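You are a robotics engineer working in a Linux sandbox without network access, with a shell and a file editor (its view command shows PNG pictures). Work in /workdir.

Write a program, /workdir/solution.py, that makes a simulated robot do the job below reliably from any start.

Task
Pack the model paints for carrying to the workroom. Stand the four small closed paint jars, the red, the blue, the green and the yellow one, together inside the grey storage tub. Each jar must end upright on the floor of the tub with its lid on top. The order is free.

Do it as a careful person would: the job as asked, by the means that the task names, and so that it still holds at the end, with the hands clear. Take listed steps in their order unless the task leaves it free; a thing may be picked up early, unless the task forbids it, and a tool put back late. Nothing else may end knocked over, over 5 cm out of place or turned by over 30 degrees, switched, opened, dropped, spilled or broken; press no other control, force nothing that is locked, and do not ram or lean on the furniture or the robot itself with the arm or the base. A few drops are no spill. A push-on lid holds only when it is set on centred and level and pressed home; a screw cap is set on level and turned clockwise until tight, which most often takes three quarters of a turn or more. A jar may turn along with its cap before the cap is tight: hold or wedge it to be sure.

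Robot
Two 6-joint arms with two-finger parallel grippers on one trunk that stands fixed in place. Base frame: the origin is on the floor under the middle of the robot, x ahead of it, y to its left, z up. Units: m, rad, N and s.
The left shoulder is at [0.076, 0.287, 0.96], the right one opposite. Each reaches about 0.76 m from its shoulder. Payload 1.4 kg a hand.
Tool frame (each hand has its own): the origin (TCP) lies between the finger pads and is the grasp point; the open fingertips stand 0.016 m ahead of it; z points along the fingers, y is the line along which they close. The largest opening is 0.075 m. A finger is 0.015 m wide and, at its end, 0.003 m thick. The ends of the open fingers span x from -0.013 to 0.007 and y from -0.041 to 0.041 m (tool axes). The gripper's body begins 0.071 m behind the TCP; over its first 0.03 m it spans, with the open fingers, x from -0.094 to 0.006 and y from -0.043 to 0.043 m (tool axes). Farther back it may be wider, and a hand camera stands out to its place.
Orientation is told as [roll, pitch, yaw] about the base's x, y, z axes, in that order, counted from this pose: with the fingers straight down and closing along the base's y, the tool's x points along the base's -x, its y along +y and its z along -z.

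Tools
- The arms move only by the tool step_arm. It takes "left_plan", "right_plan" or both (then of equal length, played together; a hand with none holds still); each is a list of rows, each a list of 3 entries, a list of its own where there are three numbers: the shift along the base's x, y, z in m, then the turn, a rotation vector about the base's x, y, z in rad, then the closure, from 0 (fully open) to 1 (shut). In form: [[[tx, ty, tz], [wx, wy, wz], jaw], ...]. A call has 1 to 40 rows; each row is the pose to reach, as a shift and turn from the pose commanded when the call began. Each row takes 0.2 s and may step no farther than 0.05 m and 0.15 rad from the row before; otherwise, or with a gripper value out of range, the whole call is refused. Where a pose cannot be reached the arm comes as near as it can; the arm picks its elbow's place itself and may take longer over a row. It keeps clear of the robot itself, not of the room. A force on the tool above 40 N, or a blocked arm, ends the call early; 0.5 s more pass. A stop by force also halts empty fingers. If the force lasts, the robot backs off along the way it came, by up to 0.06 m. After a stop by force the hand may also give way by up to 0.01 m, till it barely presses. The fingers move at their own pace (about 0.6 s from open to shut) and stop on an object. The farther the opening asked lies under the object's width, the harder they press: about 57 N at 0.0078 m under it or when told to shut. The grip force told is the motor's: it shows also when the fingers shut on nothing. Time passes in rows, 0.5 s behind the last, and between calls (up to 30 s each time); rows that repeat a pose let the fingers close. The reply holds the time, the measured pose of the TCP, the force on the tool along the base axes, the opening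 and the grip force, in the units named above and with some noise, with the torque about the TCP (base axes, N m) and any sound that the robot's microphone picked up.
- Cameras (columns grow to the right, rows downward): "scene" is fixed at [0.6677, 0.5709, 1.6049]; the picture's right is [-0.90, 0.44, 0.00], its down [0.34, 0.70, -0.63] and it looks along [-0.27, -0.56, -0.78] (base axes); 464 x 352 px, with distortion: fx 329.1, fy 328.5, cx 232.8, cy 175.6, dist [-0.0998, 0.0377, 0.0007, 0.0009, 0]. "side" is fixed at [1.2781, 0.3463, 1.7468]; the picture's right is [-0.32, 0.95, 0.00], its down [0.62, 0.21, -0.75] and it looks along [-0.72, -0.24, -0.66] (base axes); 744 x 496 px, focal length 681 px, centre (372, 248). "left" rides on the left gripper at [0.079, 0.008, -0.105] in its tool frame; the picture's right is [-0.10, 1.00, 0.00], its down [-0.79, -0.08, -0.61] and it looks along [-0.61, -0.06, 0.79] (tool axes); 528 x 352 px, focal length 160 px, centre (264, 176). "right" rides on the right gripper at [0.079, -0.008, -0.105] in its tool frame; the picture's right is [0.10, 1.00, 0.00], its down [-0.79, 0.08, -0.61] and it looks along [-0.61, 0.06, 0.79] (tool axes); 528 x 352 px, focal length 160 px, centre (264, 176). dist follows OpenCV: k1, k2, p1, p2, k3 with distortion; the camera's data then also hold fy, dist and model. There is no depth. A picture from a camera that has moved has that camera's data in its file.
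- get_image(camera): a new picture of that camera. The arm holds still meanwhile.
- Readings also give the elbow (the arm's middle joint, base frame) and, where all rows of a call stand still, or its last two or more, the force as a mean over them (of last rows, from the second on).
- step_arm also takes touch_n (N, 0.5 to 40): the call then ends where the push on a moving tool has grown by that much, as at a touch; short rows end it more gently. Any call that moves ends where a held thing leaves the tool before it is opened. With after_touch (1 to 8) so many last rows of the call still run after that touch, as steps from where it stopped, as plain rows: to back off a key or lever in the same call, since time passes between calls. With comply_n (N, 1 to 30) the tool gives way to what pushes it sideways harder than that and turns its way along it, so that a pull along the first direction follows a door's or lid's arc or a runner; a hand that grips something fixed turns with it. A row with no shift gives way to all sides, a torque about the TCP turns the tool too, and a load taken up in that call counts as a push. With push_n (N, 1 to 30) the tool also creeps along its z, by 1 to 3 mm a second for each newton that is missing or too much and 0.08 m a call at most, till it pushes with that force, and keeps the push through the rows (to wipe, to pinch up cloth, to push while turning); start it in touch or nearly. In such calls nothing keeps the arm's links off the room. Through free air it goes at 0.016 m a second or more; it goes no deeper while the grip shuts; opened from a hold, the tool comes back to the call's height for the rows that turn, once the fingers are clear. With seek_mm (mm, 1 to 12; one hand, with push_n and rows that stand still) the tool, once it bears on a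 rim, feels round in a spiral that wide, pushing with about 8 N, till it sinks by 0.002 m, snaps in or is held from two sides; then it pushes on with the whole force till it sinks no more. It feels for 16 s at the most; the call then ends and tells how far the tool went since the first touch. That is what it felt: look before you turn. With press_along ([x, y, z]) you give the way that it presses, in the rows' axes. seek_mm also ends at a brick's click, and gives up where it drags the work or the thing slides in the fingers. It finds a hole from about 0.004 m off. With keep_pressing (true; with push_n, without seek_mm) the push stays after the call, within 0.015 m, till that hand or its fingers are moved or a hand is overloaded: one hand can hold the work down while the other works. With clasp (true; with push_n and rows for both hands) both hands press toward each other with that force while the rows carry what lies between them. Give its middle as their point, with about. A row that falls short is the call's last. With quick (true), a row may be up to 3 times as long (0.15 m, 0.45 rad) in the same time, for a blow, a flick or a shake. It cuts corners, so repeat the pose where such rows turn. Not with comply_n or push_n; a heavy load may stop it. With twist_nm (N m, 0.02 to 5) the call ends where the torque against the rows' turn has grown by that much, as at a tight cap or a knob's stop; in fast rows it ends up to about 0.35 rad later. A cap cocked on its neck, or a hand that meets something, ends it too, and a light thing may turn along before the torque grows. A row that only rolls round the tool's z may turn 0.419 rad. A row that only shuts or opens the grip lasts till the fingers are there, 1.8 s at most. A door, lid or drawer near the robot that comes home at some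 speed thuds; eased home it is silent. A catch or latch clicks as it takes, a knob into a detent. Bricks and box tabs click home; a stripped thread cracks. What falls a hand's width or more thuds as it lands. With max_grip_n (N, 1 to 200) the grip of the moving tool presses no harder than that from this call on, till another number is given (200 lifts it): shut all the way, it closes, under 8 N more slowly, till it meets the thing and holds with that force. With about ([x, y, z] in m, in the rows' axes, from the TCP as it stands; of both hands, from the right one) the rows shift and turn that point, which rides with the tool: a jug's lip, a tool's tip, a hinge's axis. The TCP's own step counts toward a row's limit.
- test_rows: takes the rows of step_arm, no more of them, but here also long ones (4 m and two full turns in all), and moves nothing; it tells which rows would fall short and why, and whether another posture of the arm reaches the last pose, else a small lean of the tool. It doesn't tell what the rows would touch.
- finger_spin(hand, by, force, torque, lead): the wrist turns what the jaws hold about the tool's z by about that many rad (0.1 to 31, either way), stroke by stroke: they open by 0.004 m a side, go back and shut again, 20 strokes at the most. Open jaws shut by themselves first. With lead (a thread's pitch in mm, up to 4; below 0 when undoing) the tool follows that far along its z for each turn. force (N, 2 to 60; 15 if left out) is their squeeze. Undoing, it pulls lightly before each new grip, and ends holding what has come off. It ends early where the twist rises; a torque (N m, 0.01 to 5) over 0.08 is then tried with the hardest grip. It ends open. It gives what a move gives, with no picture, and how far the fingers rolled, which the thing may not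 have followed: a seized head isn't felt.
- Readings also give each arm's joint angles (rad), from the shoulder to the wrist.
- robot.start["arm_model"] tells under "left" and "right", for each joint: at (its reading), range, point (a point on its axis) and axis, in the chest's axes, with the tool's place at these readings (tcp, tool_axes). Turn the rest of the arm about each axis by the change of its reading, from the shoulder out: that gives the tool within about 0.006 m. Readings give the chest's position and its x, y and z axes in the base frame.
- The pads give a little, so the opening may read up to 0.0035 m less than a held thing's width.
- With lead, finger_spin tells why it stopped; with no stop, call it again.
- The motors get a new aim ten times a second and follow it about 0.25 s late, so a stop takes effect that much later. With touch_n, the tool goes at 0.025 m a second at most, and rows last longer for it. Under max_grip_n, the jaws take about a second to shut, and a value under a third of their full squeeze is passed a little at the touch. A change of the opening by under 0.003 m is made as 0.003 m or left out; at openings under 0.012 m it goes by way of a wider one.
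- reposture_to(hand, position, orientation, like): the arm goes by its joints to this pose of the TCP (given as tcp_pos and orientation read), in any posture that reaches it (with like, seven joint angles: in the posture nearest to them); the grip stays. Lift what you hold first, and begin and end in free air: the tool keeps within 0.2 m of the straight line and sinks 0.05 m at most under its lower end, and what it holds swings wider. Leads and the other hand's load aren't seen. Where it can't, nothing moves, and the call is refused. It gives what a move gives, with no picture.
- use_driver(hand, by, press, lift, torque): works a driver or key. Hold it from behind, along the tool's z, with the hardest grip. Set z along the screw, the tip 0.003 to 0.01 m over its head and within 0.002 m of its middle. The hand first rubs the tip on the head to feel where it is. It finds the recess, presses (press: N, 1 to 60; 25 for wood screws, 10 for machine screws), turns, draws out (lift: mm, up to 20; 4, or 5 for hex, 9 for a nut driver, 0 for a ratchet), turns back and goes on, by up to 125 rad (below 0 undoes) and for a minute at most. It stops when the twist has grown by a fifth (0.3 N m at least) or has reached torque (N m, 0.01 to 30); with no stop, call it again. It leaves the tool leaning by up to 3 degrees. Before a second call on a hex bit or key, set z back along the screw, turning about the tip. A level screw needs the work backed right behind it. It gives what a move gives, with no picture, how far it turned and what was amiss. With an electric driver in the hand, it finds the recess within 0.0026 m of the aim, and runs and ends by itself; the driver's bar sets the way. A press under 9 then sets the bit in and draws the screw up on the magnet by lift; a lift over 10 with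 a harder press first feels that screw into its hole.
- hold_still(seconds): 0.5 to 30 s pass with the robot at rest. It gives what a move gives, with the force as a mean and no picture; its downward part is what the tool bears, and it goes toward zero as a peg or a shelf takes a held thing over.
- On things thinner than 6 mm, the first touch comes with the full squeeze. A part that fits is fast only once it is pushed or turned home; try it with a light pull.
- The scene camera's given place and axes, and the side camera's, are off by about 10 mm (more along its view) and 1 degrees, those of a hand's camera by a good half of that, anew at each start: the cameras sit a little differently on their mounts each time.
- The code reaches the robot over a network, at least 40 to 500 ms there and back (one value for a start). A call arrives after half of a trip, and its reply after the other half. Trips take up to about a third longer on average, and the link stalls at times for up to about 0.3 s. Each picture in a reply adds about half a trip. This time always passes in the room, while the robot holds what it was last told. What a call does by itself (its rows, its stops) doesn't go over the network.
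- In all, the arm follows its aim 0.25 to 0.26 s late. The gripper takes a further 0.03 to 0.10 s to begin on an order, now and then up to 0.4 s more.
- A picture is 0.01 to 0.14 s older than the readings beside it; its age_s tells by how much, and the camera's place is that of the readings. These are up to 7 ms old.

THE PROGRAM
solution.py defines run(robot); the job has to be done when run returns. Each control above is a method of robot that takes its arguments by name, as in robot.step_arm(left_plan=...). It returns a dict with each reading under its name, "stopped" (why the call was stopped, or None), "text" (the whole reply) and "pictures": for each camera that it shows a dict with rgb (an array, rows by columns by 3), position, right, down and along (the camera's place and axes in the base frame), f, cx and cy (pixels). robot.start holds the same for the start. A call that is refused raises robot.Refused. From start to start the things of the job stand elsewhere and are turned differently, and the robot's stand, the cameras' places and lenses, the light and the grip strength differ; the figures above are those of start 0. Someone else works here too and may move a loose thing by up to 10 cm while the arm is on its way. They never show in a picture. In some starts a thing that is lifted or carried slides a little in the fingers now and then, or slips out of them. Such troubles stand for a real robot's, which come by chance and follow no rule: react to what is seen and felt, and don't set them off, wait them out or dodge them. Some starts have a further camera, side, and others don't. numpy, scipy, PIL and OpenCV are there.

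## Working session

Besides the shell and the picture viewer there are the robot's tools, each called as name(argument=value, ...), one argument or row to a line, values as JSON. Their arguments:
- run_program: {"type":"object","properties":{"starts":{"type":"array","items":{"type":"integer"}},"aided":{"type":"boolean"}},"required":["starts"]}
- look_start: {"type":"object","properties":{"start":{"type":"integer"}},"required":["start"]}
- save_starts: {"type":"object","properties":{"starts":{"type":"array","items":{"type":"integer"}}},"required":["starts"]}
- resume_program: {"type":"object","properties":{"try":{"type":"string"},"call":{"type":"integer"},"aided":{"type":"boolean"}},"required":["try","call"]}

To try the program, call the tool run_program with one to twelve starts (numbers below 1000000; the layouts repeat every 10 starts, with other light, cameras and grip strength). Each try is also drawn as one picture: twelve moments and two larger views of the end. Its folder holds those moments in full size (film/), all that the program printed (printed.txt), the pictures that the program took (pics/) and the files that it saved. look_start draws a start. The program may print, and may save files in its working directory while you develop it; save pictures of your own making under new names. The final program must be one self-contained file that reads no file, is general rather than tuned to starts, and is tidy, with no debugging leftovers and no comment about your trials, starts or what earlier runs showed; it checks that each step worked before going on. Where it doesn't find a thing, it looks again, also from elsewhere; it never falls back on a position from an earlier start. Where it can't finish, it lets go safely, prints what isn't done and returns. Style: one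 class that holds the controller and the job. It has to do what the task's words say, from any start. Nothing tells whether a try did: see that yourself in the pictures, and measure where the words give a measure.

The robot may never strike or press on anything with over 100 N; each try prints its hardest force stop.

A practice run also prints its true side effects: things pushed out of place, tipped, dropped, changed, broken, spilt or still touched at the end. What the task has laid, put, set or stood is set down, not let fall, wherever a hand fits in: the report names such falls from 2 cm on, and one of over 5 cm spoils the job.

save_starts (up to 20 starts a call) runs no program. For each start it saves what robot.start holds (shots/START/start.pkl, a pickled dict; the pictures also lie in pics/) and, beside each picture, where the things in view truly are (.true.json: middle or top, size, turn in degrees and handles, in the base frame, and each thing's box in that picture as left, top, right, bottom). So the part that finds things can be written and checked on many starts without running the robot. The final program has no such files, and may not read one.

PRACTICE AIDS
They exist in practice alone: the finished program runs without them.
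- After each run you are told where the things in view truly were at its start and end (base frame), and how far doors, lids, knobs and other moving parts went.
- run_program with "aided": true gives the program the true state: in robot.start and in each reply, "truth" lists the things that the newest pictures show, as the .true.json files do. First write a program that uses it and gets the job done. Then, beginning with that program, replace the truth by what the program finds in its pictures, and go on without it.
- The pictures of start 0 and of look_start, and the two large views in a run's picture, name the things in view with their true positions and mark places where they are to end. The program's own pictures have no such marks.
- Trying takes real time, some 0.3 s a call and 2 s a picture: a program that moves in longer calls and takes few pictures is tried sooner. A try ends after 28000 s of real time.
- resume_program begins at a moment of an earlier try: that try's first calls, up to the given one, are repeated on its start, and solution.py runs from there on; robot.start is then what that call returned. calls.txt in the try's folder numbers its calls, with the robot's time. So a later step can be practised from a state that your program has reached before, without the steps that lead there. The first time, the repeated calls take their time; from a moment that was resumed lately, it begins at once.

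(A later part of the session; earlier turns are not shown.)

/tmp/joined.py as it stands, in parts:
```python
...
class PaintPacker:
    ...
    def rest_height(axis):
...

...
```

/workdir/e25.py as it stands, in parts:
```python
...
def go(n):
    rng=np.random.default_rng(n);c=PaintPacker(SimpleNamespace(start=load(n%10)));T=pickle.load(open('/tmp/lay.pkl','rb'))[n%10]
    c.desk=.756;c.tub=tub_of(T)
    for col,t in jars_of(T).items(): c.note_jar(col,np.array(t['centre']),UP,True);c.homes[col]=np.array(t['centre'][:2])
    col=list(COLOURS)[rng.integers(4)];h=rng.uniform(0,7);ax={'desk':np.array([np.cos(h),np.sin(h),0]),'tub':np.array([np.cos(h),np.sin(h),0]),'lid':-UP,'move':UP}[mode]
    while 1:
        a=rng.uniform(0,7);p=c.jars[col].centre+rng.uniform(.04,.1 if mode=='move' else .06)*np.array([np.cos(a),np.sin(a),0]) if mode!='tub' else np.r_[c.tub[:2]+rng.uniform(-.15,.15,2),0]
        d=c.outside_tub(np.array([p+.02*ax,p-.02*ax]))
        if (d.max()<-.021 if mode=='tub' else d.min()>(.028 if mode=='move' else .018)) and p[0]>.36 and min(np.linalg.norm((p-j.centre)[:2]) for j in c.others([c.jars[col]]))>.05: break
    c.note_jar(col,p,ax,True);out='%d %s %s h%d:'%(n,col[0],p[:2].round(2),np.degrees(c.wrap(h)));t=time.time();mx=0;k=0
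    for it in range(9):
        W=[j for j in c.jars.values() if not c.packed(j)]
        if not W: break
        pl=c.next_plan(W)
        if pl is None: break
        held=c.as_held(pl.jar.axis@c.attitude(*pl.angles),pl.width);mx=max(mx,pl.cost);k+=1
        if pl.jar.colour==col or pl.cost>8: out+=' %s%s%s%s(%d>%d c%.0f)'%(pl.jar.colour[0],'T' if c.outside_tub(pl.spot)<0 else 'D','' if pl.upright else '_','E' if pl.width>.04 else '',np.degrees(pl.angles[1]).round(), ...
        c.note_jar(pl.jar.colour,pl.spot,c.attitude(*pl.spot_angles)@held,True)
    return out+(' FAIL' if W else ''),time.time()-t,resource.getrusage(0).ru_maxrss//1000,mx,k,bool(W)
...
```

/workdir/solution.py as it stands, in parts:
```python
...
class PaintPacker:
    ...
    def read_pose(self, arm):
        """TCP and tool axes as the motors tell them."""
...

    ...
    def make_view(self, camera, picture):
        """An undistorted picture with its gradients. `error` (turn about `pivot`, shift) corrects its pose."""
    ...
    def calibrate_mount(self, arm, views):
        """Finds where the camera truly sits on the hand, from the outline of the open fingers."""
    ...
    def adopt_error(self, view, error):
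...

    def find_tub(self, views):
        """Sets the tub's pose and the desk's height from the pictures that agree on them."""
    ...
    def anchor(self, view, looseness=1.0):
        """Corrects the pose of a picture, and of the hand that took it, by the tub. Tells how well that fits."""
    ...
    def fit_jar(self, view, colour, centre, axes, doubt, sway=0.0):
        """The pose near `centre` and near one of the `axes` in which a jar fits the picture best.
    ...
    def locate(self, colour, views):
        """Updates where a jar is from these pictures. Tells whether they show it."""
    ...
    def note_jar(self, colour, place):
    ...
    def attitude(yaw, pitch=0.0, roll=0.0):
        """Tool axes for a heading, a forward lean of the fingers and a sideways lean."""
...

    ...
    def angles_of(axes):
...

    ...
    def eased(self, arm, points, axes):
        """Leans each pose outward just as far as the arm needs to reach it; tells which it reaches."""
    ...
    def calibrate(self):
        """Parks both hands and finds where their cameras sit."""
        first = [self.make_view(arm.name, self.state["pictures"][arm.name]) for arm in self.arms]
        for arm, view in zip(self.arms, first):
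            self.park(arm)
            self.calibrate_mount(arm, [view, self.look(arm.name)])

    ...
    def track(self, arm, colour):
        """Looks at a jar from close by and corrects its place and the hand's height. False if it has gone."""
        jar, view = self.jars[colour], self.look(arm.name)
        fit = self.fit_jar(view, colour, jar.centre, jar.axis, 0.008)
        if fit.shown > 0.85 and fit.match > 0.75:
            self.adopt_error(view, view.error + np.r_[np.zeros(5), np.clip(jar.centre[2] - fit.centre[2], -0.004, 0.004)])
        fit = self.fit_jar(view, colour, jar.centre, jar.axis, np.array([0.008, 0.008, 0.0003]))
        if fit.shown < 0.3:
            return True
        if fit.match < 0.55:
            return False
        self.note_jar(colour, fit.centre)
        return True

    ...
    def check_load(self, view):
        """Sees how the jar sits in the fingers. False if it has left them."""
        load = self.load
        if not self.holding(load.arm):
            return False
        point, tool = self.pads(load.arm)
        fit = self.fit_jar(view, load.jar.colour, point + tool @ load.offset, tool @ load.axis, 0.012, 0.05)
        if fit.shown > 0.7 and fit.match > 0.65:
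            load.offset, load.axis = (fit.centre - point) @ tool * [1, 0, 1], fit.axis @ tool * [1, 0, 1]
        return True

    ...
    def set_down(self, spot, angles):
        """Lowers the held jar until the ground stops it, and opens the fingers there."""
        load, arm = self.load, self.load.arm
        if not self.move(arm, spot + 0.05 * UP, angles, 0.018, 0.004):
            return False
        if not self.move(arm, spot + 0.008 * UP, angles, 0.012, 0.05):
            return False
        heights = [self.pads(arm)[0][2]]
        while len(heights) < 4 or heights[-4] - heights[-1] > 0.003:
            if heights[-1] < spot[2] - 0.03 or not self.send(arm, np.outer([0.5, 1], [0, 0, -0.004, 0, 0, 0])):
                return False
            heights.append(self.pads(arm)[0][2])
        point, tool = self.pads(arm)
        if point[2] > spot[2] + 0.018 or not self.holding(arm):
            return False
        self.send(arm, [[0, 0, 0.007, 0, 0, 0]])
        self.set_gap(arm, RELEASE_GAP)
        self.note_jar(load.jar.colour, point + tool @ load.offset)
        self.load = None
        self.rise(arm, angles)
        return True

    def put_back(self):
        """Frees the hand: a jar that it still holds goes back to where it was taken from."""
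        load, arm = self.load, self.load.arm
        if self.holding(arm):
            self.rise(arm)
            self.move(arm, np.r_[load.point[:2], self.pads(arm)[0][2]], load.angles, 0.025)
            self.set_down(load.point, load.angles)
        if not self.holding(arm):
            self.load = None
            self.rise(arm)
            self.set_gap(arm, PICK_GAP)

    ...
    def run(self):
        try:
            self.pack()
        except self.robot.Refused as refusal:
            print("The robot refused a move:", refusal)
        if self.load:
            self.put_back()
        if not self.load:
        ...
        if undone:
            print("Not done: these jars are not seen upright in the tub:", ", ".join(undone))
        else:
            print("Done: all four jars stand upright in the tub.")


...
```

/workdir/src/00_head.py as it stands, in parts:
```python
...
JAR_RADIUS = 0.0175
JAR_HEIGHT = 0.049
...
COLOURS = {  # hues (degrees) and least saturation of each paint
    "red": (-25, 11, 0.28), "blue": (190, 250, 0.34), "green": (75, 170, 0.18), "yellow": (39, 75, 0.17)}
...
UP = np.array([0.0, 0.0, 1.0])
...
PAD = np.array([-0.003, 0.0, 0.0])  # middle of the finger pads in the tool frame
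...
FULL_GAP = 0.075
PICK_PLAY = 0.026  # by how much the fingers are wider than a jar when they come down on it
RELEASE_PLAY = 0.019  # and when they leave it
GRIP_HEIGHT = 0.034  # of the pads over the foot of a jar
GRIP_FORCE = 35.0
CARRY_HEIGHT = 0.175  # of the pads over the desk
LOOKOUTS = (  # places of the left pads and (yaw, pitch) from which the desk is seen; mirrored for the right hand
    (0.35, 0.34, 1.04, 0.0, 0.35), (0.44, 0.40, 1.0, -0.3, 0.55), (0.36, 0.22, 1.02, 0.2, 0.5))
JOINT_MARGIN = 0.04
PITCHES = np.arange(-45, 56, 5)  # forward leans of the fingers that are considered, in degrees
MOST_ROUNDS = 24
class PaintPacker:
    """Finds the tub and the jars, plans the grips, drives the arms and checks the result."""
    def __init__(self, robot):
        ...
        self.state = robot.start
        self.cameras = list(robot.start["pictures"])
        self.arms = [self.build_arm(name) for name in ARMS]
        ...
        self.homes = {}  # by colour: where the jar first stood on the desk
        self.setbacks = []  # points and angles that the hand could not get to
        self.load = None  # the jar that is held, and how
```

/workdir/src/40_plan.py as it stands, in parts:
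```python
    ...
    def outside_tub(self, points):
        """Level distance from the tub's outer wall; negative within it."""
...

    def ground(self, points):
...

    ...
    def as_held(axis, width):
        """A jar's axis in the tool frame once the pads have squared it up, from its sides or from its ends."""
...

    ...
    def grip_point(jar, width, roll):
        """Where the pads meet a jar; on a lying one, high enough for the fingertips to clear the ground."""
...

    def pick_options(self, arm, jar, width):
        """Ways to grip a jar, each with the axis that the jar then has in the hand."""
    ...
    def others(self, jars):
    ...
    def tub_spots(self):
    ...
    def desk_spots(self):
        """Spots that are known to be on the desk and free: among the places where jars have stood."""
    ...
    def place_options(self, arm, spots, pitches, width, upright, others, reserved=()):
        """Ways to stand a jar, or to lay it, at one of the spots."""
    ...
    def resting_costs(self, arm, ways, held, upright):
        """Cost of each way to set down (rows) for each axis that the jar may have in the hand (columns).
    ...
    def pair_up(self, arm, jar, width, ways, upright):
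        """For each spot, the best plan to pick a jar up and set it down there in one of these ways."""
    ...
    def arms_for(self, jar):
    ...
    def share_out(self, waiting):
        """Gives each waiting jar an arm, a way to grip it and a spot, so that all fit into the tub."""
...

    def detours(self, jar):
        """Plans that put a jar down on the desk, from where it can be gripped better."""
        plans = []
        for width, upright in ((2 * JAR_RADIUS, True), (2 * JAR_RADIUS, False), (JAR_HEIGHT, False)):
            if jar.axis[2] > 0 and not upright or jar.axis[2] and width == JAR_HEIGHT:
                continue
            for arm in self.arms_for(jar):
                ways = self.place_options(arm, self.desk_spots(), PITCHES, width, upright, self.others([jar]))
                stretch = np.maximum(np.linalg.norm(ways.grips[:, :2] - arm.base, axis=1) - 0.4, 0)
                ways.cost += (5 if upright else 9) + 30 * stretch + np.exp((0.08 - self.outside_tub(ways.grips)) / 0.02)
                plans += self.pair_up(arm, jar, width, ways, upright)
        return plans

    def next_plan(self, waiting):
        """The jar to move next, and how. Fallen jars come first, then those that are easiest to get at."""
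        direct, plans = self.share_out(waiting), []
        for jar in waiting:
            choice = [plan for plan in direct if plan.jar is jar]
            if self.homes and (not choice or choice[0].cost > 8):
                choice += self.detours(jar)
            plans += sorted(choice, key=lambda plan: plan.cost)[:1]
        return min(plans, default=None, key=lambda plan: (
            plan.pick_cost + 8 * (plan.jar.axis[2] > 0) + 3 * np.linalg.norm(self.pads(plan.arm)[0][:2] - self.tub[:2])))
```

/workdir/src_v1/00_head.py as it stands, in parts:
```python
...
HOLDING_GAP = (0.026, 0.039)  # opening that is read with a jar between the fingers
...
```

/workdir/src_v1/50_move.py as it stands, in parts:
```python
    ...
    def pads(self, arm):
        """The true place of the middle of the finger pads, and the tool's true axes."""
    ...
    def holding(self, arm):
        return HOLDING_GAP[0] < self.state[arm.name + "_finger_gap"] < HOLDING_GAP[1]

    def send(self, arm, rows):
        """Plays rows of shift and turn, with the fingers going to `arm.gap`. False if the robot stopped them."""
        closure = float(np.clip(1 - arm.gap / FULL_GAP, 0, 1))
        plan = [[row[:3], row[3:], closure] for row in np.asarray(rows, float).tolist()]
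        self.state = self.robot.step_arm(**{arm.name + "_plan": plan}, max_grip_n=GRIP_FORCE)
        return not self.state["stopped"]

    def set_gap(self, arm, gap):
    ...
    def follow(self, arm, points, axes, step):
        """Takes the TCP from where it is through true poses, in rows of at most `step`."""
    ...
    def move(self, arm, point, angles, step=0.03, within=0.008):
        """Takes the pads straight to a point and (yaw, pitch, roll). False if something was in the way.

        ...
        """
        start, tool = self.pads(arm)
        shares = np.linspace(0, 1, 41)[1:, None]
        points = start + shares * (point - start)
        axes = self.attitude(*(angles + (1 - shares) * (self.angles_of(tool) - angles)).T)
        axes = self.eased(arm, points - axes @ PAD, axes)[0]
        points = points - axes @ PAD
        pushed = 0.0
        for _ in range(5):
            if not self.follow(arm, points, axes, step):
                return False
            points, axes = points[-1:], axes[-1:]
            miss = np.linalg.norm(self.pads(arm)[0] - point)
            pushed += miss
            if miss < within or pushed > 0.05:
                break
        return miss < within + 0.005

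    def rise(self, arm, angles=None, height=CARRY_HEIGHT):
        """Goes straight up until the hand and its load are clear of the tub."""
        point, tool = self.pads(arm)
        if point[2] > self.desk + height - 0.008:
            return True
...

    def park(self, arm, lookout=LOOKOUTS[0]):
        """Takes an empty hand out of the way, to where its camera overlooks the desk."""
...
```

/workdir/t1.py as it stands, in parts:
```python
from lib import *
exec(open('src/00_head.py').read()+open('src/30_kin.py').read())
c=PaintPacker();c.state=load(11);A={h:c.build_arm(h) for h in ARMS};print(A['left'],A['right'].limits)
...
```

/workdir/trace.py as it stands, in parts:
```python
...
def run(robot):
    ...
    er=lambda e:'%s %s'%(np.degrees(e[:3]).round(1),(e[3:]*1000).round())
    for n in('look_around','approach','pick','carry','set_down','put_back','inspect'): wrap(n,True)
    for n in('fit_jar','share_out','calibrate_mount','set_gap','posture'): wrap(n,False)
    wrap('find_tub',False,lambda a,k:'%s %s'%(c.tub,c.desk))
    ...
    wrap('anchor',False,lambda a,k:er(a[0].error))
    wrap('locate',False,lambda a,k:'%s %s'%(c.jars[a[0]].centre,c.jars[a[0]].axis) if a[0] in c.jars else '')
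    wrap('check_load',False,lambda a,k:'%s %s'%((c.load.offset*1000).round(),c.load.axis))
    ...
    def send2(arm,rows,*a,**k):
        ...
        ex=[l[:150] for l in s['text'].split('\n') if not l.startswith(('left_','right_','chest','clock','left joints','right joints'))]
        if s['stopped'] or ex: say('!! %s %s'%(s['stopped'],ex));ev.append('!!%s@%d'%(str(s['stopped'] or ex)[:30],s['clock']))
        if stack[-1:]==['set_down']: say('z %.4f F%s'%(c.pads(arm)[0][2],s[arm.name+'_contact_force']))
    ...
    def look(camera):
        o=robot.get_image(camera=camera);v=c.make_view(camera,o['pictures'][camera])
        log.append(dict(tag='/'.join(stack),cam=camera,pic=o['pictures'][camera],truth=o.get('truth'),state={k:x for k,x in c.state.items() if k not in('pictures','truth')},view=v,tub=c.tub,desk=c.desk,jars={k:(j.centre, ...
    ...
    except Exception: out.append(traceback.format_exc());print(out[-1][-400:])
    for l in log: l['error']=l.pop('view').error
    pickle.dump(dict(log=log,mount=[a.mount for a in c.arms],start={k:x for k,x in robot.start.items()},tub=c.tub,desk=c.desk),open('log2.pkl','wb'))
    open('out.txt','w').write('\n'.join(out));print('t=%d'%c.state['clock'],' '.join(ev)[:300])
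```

```bash
cd /workdir && export OMP_NUM_THREADS=1 OPENBLAS_NUM_THREADS=1; python - <<'E'
s=open('src/40_plan.py').read()
a=s.index('    def detours')
s=s[:a]+'''    def detours(self, jar):
        """Plans that put a jar down on the desk, from where it can be gripped better."""
        plans = []
        for width, upright in ((2 * JAR_RADIUS, True), (2 * JAR_RADIUS, False), (JAR_HEIGHT, False)):
            if (jar.axis[2] > 0 and not upright) or (jar.axis[2] and width == JAR_HEIGHT):
                continue
            for arm in self.arms_for(jar):
                ways = self.place_options(arm, self.desk_spots(), PITCHES, width, upright, self.others([jar]))
                stretch = np.maximum(np.linalg.norm(ways.grips[:, :2] - arm.base, axis=1) - 0.4, 0)
                ways.cost += 30 * stretch + np.exp((0.1 - self.outside_tub(ways.grips)) / 0.03)
                ways.cost += (5 if upright else 10) * (1 + self.detours_made[jar.colour])
                plans += self.pair_up(arm, jar, width, ways, upright)
        return plans

    def next_plan(self, waiting):
        """The jar to move next, and how. Fallen jars come first, then those that are easiest to get at."""
        def rank(plan):
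            way = np.linalg.norm(self.pads(plan.arm)[0][:2] - self.tub[:2])
            return plan.pick_cost + 3 * way + 8 * (plan.jar.axis[2] > 0) + 8 * self.detours_made[plan.jar.colour]

        direct, plans = self.share_out(waiting), []
        for jar in waiting:
            choice = [plan for plan in direct if plan.jar is jar]
            if self.homes and self.detours_made[jar.colour] < 4 and (not choice or choice[0].cost > 8):
                choice += self.detours(jar)
            plans += sorted(choice, key=lambda plan: plan.cost)[:1]
        return min(plans, key=rank, default=None)
'''
open('src/40_plan.py','w').write(s)
s=open('src/00_head.py').read()
s=s.replace('''        self.setbacks =''','''        self.detours_made = dict.fromkeys(COLOURS, 0)
        self.setbacks =''')
open('src/00_head.py','w').write(s)
s=open('e25.py').read()
s=s.replace("        c.note_jar(pl.jar.colour,pl.spot","        c.detours_made[pl.jar.colour]+=c.outside_tub(pl.spot)>0;c.note_jar(pl.jar.colour,pl.spot")
open('e25.py','w').write(s)

s=open('src/50_move.py').read()
s=s.replace('''        return HOLDING_GAP[0] < self.state[arm.name + "_finger_gap"] < HOLDING_GAP[1]
''','''        return arm.gap == 0 and self.state[arm.name + "_finger_gap"] > JAR_RADIUS

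    def fell_short(self):
        return "out of reach" in self.state["text"]
''').replace('''False if the robot stopped them."""''','''False if they ended early."""''').replace('''        self.state = self.robot.step_arm(**{arm.name + "_plan": plan}, max_grip_n=GRIP_FORCE)
        return not self.state["stopped"]
''','''        aim = self.read_pose(arm)[0] + arm.sag + plan[-1][0]
        self.state = self.robot.step_arm(**{arm.name + "_plan": plan}, max_grip_n=GRIP_FORCE)
        if self.state["stopped"]:
            arm.sag = np.zeros(3)
        elif not self.fell_short():
            arm.sag = np.clip(aim - self.read_pose(arm)[0], -0.02, 0.02)
            return True
        return False
''')
a=s.index('        start, tool = self.pads(arm)');b=s.index('    def rise')
s=s[:a]+'''        shares = np.linspace(0, 1, 41)[1:, None]
        margin, pushed, miss = JOINT_MARGIN, 0.0, np.inf
        for _ in range(6):
            start, tool = self.pads(arm)
            points = start + shares * (point - start)
            axes = self.attitude(*(angles + (1 - shares) * (self.angles_of(tool) - angles)).T)
            axes = self.eased(arm, points - axes @ PAD + arm.sag, axes, margin)[0]
            played = self.follow(arm, points - axes @ PAD, axes, step)
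            if self.state["stopped"]:
                return False
            miss = np.linalg.norm(self.pads(arm)[0] - point)
            if played:
                pushed += miss
            else:
                margin += 0.05
            if miss < within or pushed > 0.05:
                break
        return miss < within + 0.005

'''+s[b:]
open('src/50_move.py','w').write(s)
E
cat > src/60_job.py <<'E'

    # ------------------------------------------------------------------ the job

    def calibrate(self):
        """Parks both hands and finds where their cameras sit."""
        first = [self.make_view(arm.name, self.state["pictures"][arm.name]) for arm in self.arms]
        for arm, view in zip(self.arms, first):
            self.park(arm)
            self.calibrate_mount(arm, [view, self.look(arm.name)])

    def look_around(self):
        """Looks for the tub and the jars with all cameras, from further places while any is missing."""
        missing = list(COLOURS)
        for lookout in LOOKOUTS:
            for arm in self.arms:
                self.park(arm, lookout)
            views = [self.look(camera) for camera in self.cameras]
            in_place = self.tub is not None and np.median([self.anchor(view, 0.7) for view in views]) > 0.55
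            if in_place or self.find_tub(views):
                missing = [colour for colour in missing if not self.locate(colour, views)]
            if not missing:
                break
        for colour in missing:
            if colour in self.jars:
                self.jars[colour].checked = False
        for jar in self.jars.values():
            if self.outside_tub(jar.centre) > 0:
                self.homes.setdefault(jar.colour, jar.centre[:2])
        return missing

    def glance(self, arm, colour):
        """Brings the jars up to date from one hand's camera, and searches further if this jar is not seen."""
        view = self.look(arm.name)
        self.anchor(view, 0.7)
        if self.locate(colour, [view]):
            return True
        if colour in self.look_around() and not self.packed(self.jars[colour]):
            del self.jars[colour]
        return False

    def packed(self, jar):
        return self.outside_tub(jar.centre) < 0 and jar.axis[2] > 0

    def go_over(self, arm, place, angles):
        """Takes an empty hand over a place, with the other hand out of its way."""
        for other in self.arms:
            if other is not arm:
                self.park(other)
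        return self.rise(arm) and self.move(arm, np.r_[place[:2], self.desk + CARRY_HEIGHT], angles)

    def approach(self, plan):
        """Brings the open hand over a jar and looks at it. False if the jar is not as the plan has it."""
        plan.arm.gap = plan.width + PICK_PLAY
        self.go_over(plan.arm, plan.jar.centre, plan.angles)
        if not self.glance(plan.arm, plan.jar.colour):
            return False
        jar = self.jars[plan.jar.colour]
        return np.linalg.norm(jar.centre - plan.jar.centre) < 0.015 and jar.axis @ plan.jar.axis > 0.97

    def track(self, arm, colour):
        """Looks at a jar from close by and corrects its place and the hand's height. False if it has gone."""
        jar, view = self.jars[colour], self.look(arm.name)
        sway = 0.0 if jar.axis[2] else 0.08
        fit = self.fit_jar(view, colour, jar.centre, jar.axis, 0.008, sway)
        if fit.shown > 0.85 and fit.match > 0.75:
            rise = np.clip(jar.centre[2] - fit.centre[2], -0.004, 0.004)
            self.adopt_error(view, view.error + np.r_[0, 0, 0, rise * UP])
        fit = self.fit_jar(view, colour, jar.centre, jar.axis, np.array([0.008, 0.008, 0.0003]), sway)
        if fit.shown < 0.3:
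            return True
        if fit.match < 0.55:
            return False
        self.note_jar(colour, fit.centre, fit.axis, True)
        return np.linalg.norm(fit.centre - jar.centre) < 0.012

    def pick(self, plan):
        """Comes down on a jar in stages, looking at it from each, and grips it."""
        arm, colour = plan.arm, plan.jar.colour
        picks = self.pick_options(arm, self.jars[colour], plan.width)
        if not len(picks.cost):
            return False
        angles = picks.angles[np.argmin(picks.cost + (picks.angles - plan.angles) ** 2 @ [10, 60, 0])]

        def aim():
            return self.grip_point(self.jars[colour], plan.width, angles[2:])[0]

        if np.abs(angles - plan.angles).max() > 0.15:
            self.go_over(arm, aim(), angles)
        for height, within in ((0.06, 0.005), (0.037, 0.002), (0.0, 0.002)):
            if not self.move(arm, aim() + height * UP, angles, 0.012, within):
                self.setbacks.append((aim(), angles))
                return False
            if not self.track(arm, colour):
                return False
        if np.linalg.norm(aim() - self.pads(arm)[0]) > 0.0025 and not self.move(arm, aim(), angles, 0.012, 0.002):
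            return False
        self.set_gap(arm, 0.0)
        if abs(self.state[arm.name + "_finger_gap"] + 0.001 - plan.width) > 0.005:
            self.setbacks.append((aim(), angles))
            self.set_gap(arm, plan.width + PICK_PLAY)
            return False
        jar, (point, tool) = self.jars[colour], self.pads(arm)
        self.load = SimpleNamespace(arm=arm, jar=jar, width=plan.width, point=point, angles=angles,
                                    offset=(jar.centre - point) @ tool * [1, 0, 1],
                                    axis=self.as_held(jar.axis @ tool, plan.width))
        return True

    def check_load(self, view):
        """Sees how the jar sits in the fingers. False if it has left them."""
        load = self.load
        if not self.holding(load.arm):
            return False
        point, tool = self.pads(load.arm)
        fit = self.fit_jar(view, load.jar.colour, point + tool @ load.offset, tool @ load.axis, 0.012, 0.04)
        if fit.shown > 0.7 and fit.match > 0.65:
            load.offset = (fit.centre - point) @ tool * [1, 0, 1]
            load.axis = self.as_held(fit.axis @ tool, load.width)
        return True

    def hang(self, angles):
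        """How far the held jar reaches below the pads when the hand is at these angles."""
        tool = self.attitude(*angles)
        return self.rest_height(tool @ self.load.axis) - (tool @ self.load.offset)[2]

    def carry_to(self, place, angles):
        """Takes the held jar over a place, high enough to pass the tub's rim."""
        arm, height = self.load.arm, CARRY_HEIGHT + max(self.hang(angles) - GRIP_HEIGHT, 0)
        return self.rise(arm, height=height) and self.move(arm, np.r_[place[:2], self.desk + height], angles, 0.025)

    def choose_spot(self, plan):
        """Fits the plan's spot to how the jar now sits in the hand. Tells how much it changed."""
        load = self.load
        spots = self.tub_spots() if self.outside_tub(plan.spot) < 0 else self.desk_spots()
        pitches = np.degrees(plan.spot_angles[1]) + np.arange(-15, 16, 3)
        ways = self.place_options(load.arm, spots, pitches, load.width, plan.upright, self.others([load.jar]), plan.reserved)
        change = np.linalg.norm(ways.grips - plan.spot, axis=1) + 0.1 * np.abs(ways.angles - plan.spot_angles).sum(axis=1)
        cost = self.resting_costs(load.arm, ways, load.axis[None], plan.upright)[:, 0] + 5 * change
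        if not np.isfinite(cost).any():
            return np.inf
        plan.spot, plan.spot_angles = ways.grips[cost.argmin()], ways.angles[cost.argmin()]
        return change[cost.argmin()]

    def deliver(self, plan):
        """Lifts the held jar, takes it over its spot, looks, and sets it down."""
        arm = plan.arm
        if not self.rise(arm, self.load.angles) or not self.check_load(self.look(arm.name)):
            return False
        for attempt in range(5):
            if not self.carry_to(plan.spot, plan.spot_angles):
                return False
            view = self.look(arm.name)
            if self.anchor(view, 0.7) < 0.55 and self.outside_tub(plan.spot) < 0:
                return False
            if not self.check_load(view):
                return False
            change = self.choose_spot(plan)
            if change == np.inf:
                return False
            if change > 0.07 and attempt < 2:
                continue
            if (change < 0.012 or self.carry_to(plan.spot, plan.spot_angles)) and self.set_down(plan.spot, plan.spot_angles):
                return True
            if not self.holding(arm):
                return False
            self.setbacks.append((plan.spot, plan.spot_angles))
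        return False

    def set_down(self, place, angles):
        """Lowers the held jar until the ground stops it, and opens the fingers there."""
        load, arm = self.load, self.load.arm
        spot = np.r_[place[:2], self.ground(place) + self.hang(angles)]
        if not self.move(arm, spot + 0.05 * UP, angles, 0.018, 0.004):
            return False
        if not self.move(arm, spot + 0.008 * UP, angles, 0.012, 0.05):
            return False
        heights = [self.pads(arm)[0][2]]
        while len(heights) < 4 or heights[-4] - heights[-1] > 0.003:
            if heights[-1] < spot[2] - 0.03 or not self.send(arm, np.outer([0.5, 1], [0, 0, -0.004, 0, 0, 0])):
                return False
            heights.append(self.pads(arm)[0][2])
        point, tool = self.pads(arm)
        if point[2] > spot[2] + 0.018 or not self.holding(arm):
            return False
        self.send(arm, [[0, 0, 0.007, 0, 0, 0]])
        self.set_gap(arm, load.width + RELEASE_PLAY)
        self.note_jar(load.jar.colour, point + tool @ load.offset, tool @ load.axis, False)
        self.load = None
        self.rise(arm, angles)
        return True

    def put_back(self):
        """Frees the hand: a jar that it still holds goes back to where it was taken from."""
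        load, arm = self.load, self.load.arm
        if self.holding(arm):
            self.carry_to(load.point, load.angles)
            if self.check_load(self.look(arm.name)):
                self.set_down(load.point, load.angles)
        if not self.holding(arm):
            self.load = None
            self.rise(arm)
            self.set_gap(arm, FULL_GAP)

    def inspect(self, jar):
        """Looks at a jar in the tub from right above it."""
        arm = max(self.arms, key=lambda arm: arm.side * jar.centre[1])
        bearing = self.bearing(arm, jar.centre)
        arm.gap = FULL_GAP
        self.go_over(arm, jar.centre[:2] + 0.04 * np.array([np.cos(bearing), np.sin(bearing)]), np.array([bearing, 0, 0]))
        self.glance(arm, jar.colour)

    def pack(self):
        self.calibrate()
        self.look_around()
        fresh, inspected = True, set()
        for _ in range(MOST_ROUNDS):
            waiting = [jar for jar in self.jars.values() if not self.packed(jar)]
            unsure = [jar for jar in self.jars.values()
                      if self.packed(jar) and not jar.checked and jar.colour not in inspected]
            plan = self.next_plan(waiting) if waiting and not unsure else None
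            if unsure:
                inspected.add(unsure[0].colour)
                self.inspect(unsure[0])
            elif plan:
                fresh = False
                if not self.approach(plan):
                    continue
                inspected.clear()
                if self.pick(plan):
                    if not self.deliver(plan):
                        self.put_back()
                    elif self.outside_tub(plan.spot) > 0:
                        self.detours_made[plan.jar.colour] += 1
                if self.load:
                    return
                self.rise(plan.arm)
                self.glance(plan.arm, plan.jar.colour)
            elif fresh:
                return
            else:
                self.look_around()
                fresh = True

    def run(self):
        try:
            self.pack()
        except self.robot.Refused as refusal:
            print("The robot refused a move:", refusal)
        if self.load:
            self.put_back()
        if not self.load:
            for arm in self.arms:
                self.park(arm)
        undone = [colour for colour in COLOURS if colour not in self.jars or not self.packed(self.jars[colour])]
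        if undone:
            print("Not done: these jars are not seen upright in the tub:", ", ".join(undone))
        else:
            print("Done: all four jars stand upright in the tub.")


def run(robot):
    PaintPacker(robot).run()
E
python - <<'E'
s=open('trace.py').read()
s=s.replace("'carry','set_down'","'deliver','set_down'").replace("'posture')","'next_plan','choose_spot')").replace("'share_out',","")
s=s.replace("view=v,","view=v.__dict__,").replace("        o=robot.get_image(camera=camera);","        for l in log[:-4]: l['view']={'error':l['view']['error']}\n        o=robot.get_image(camera=camera);")
s=s.replace("l.pop('view').error","l.pop('view')['error']").replace("c.jars[a[0]].axis) if","[c.jars[a[0]].axis.round(2).tolist(),bool(c.jars[a[0]].checked)]) if")
s=s.replace("print('t=%d'%c.state['clock'],","import resource;print('t=%d %dMB'%(c.state['clock'],resource.getrusage(0).ru_maxrss//1000),")
s=s.replace("ev.append('!!%s@%d'%(str(s['stopped'] or ex)[:30],s['clock']))","ev.append('!!%s@%d'%('slip' if 'left the tool' in s['text'] else 'short' if 'out of reach' in s['text'] else str(s['stopped'] or ex)[-50:],s['clock']))")
open('trace.py','w').write(s)
E
cat src/*.py trace.py > solution.py; python e25.py tub 30 20; python e25.py lid 10 0;  python e25.py move 60 8; grep -h 'fit_jar  => .* s0.[0-6]' runs/006*/out.txt | wc -l
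```

```text
1 b [ 0.52 -0.05] h21: bD_E(45>0 c21) bT(40>-40 c11)
4 g [0.56 0.09] h-154: gD_E(5>5 c25) gD(45>-35 c19) gT(40>45 c5)
5 g [ 0.58 -0.04] h-35: gD_(-10>-5 c24) gT(40>-40 c11)
23 r [ 0.42 -0.17] h-102: rD_E(-10>0 c20) rT(40>-40 c10)
24 b [0.58 0.02] h162: bD_E(-15>20 c25) bD_E(20>-15 c27) bD(40>-40 c25) bT(30>30 c6)
28 g [ 0.56 -0.09] h-5: gD_(40>40 c21) gT(-20>55 c21)
time 2.303554382191764 MB 144 fails 0
0 y [0.5  0.39] h108: yD_(45>-30 c18) yT(-30>50 c8)
1 b [ 0.45 -0.24] h21: bD_(45>-30 c18) bT(-30>50 c8)
2 y [0.59 0.37] h119: yD_(45>-30 c22) yT(-30>50 c7)
3 y [0.41 0.28] h94: yD_(45>-30 c17) yT(40>-45 c15)
4 g [0.63 0.38] h-154: gD_(45>-30 c24) gT(-30>50 c8)
5 g [0.47 0.34] h-35: gD_(45>-30 c20) gT(-30>50 c7)
6 b [ 0.55 -0.26] h137: bD_(45>-30 c20) bT(-30>50 c7)
7 y [0.53 0.32] h0: yD_(45>-30 c19) yT(45>-35 c12)
8 g [0.4  0.26] h35: gD_(45>-35 c19) gT(50>-25 c16)
9 b [ 0.52 -0.31] h115: bD_(50>-25 c26) bT(-30>50 c7)
time 2.327583065032959 MB 142 fails 0
14 r [ 0.45 -0.3 ] h144: rT(5>5 c3) bT(50>45 c8)
time 1.698072549700737 MB 143 fails 0
21
```

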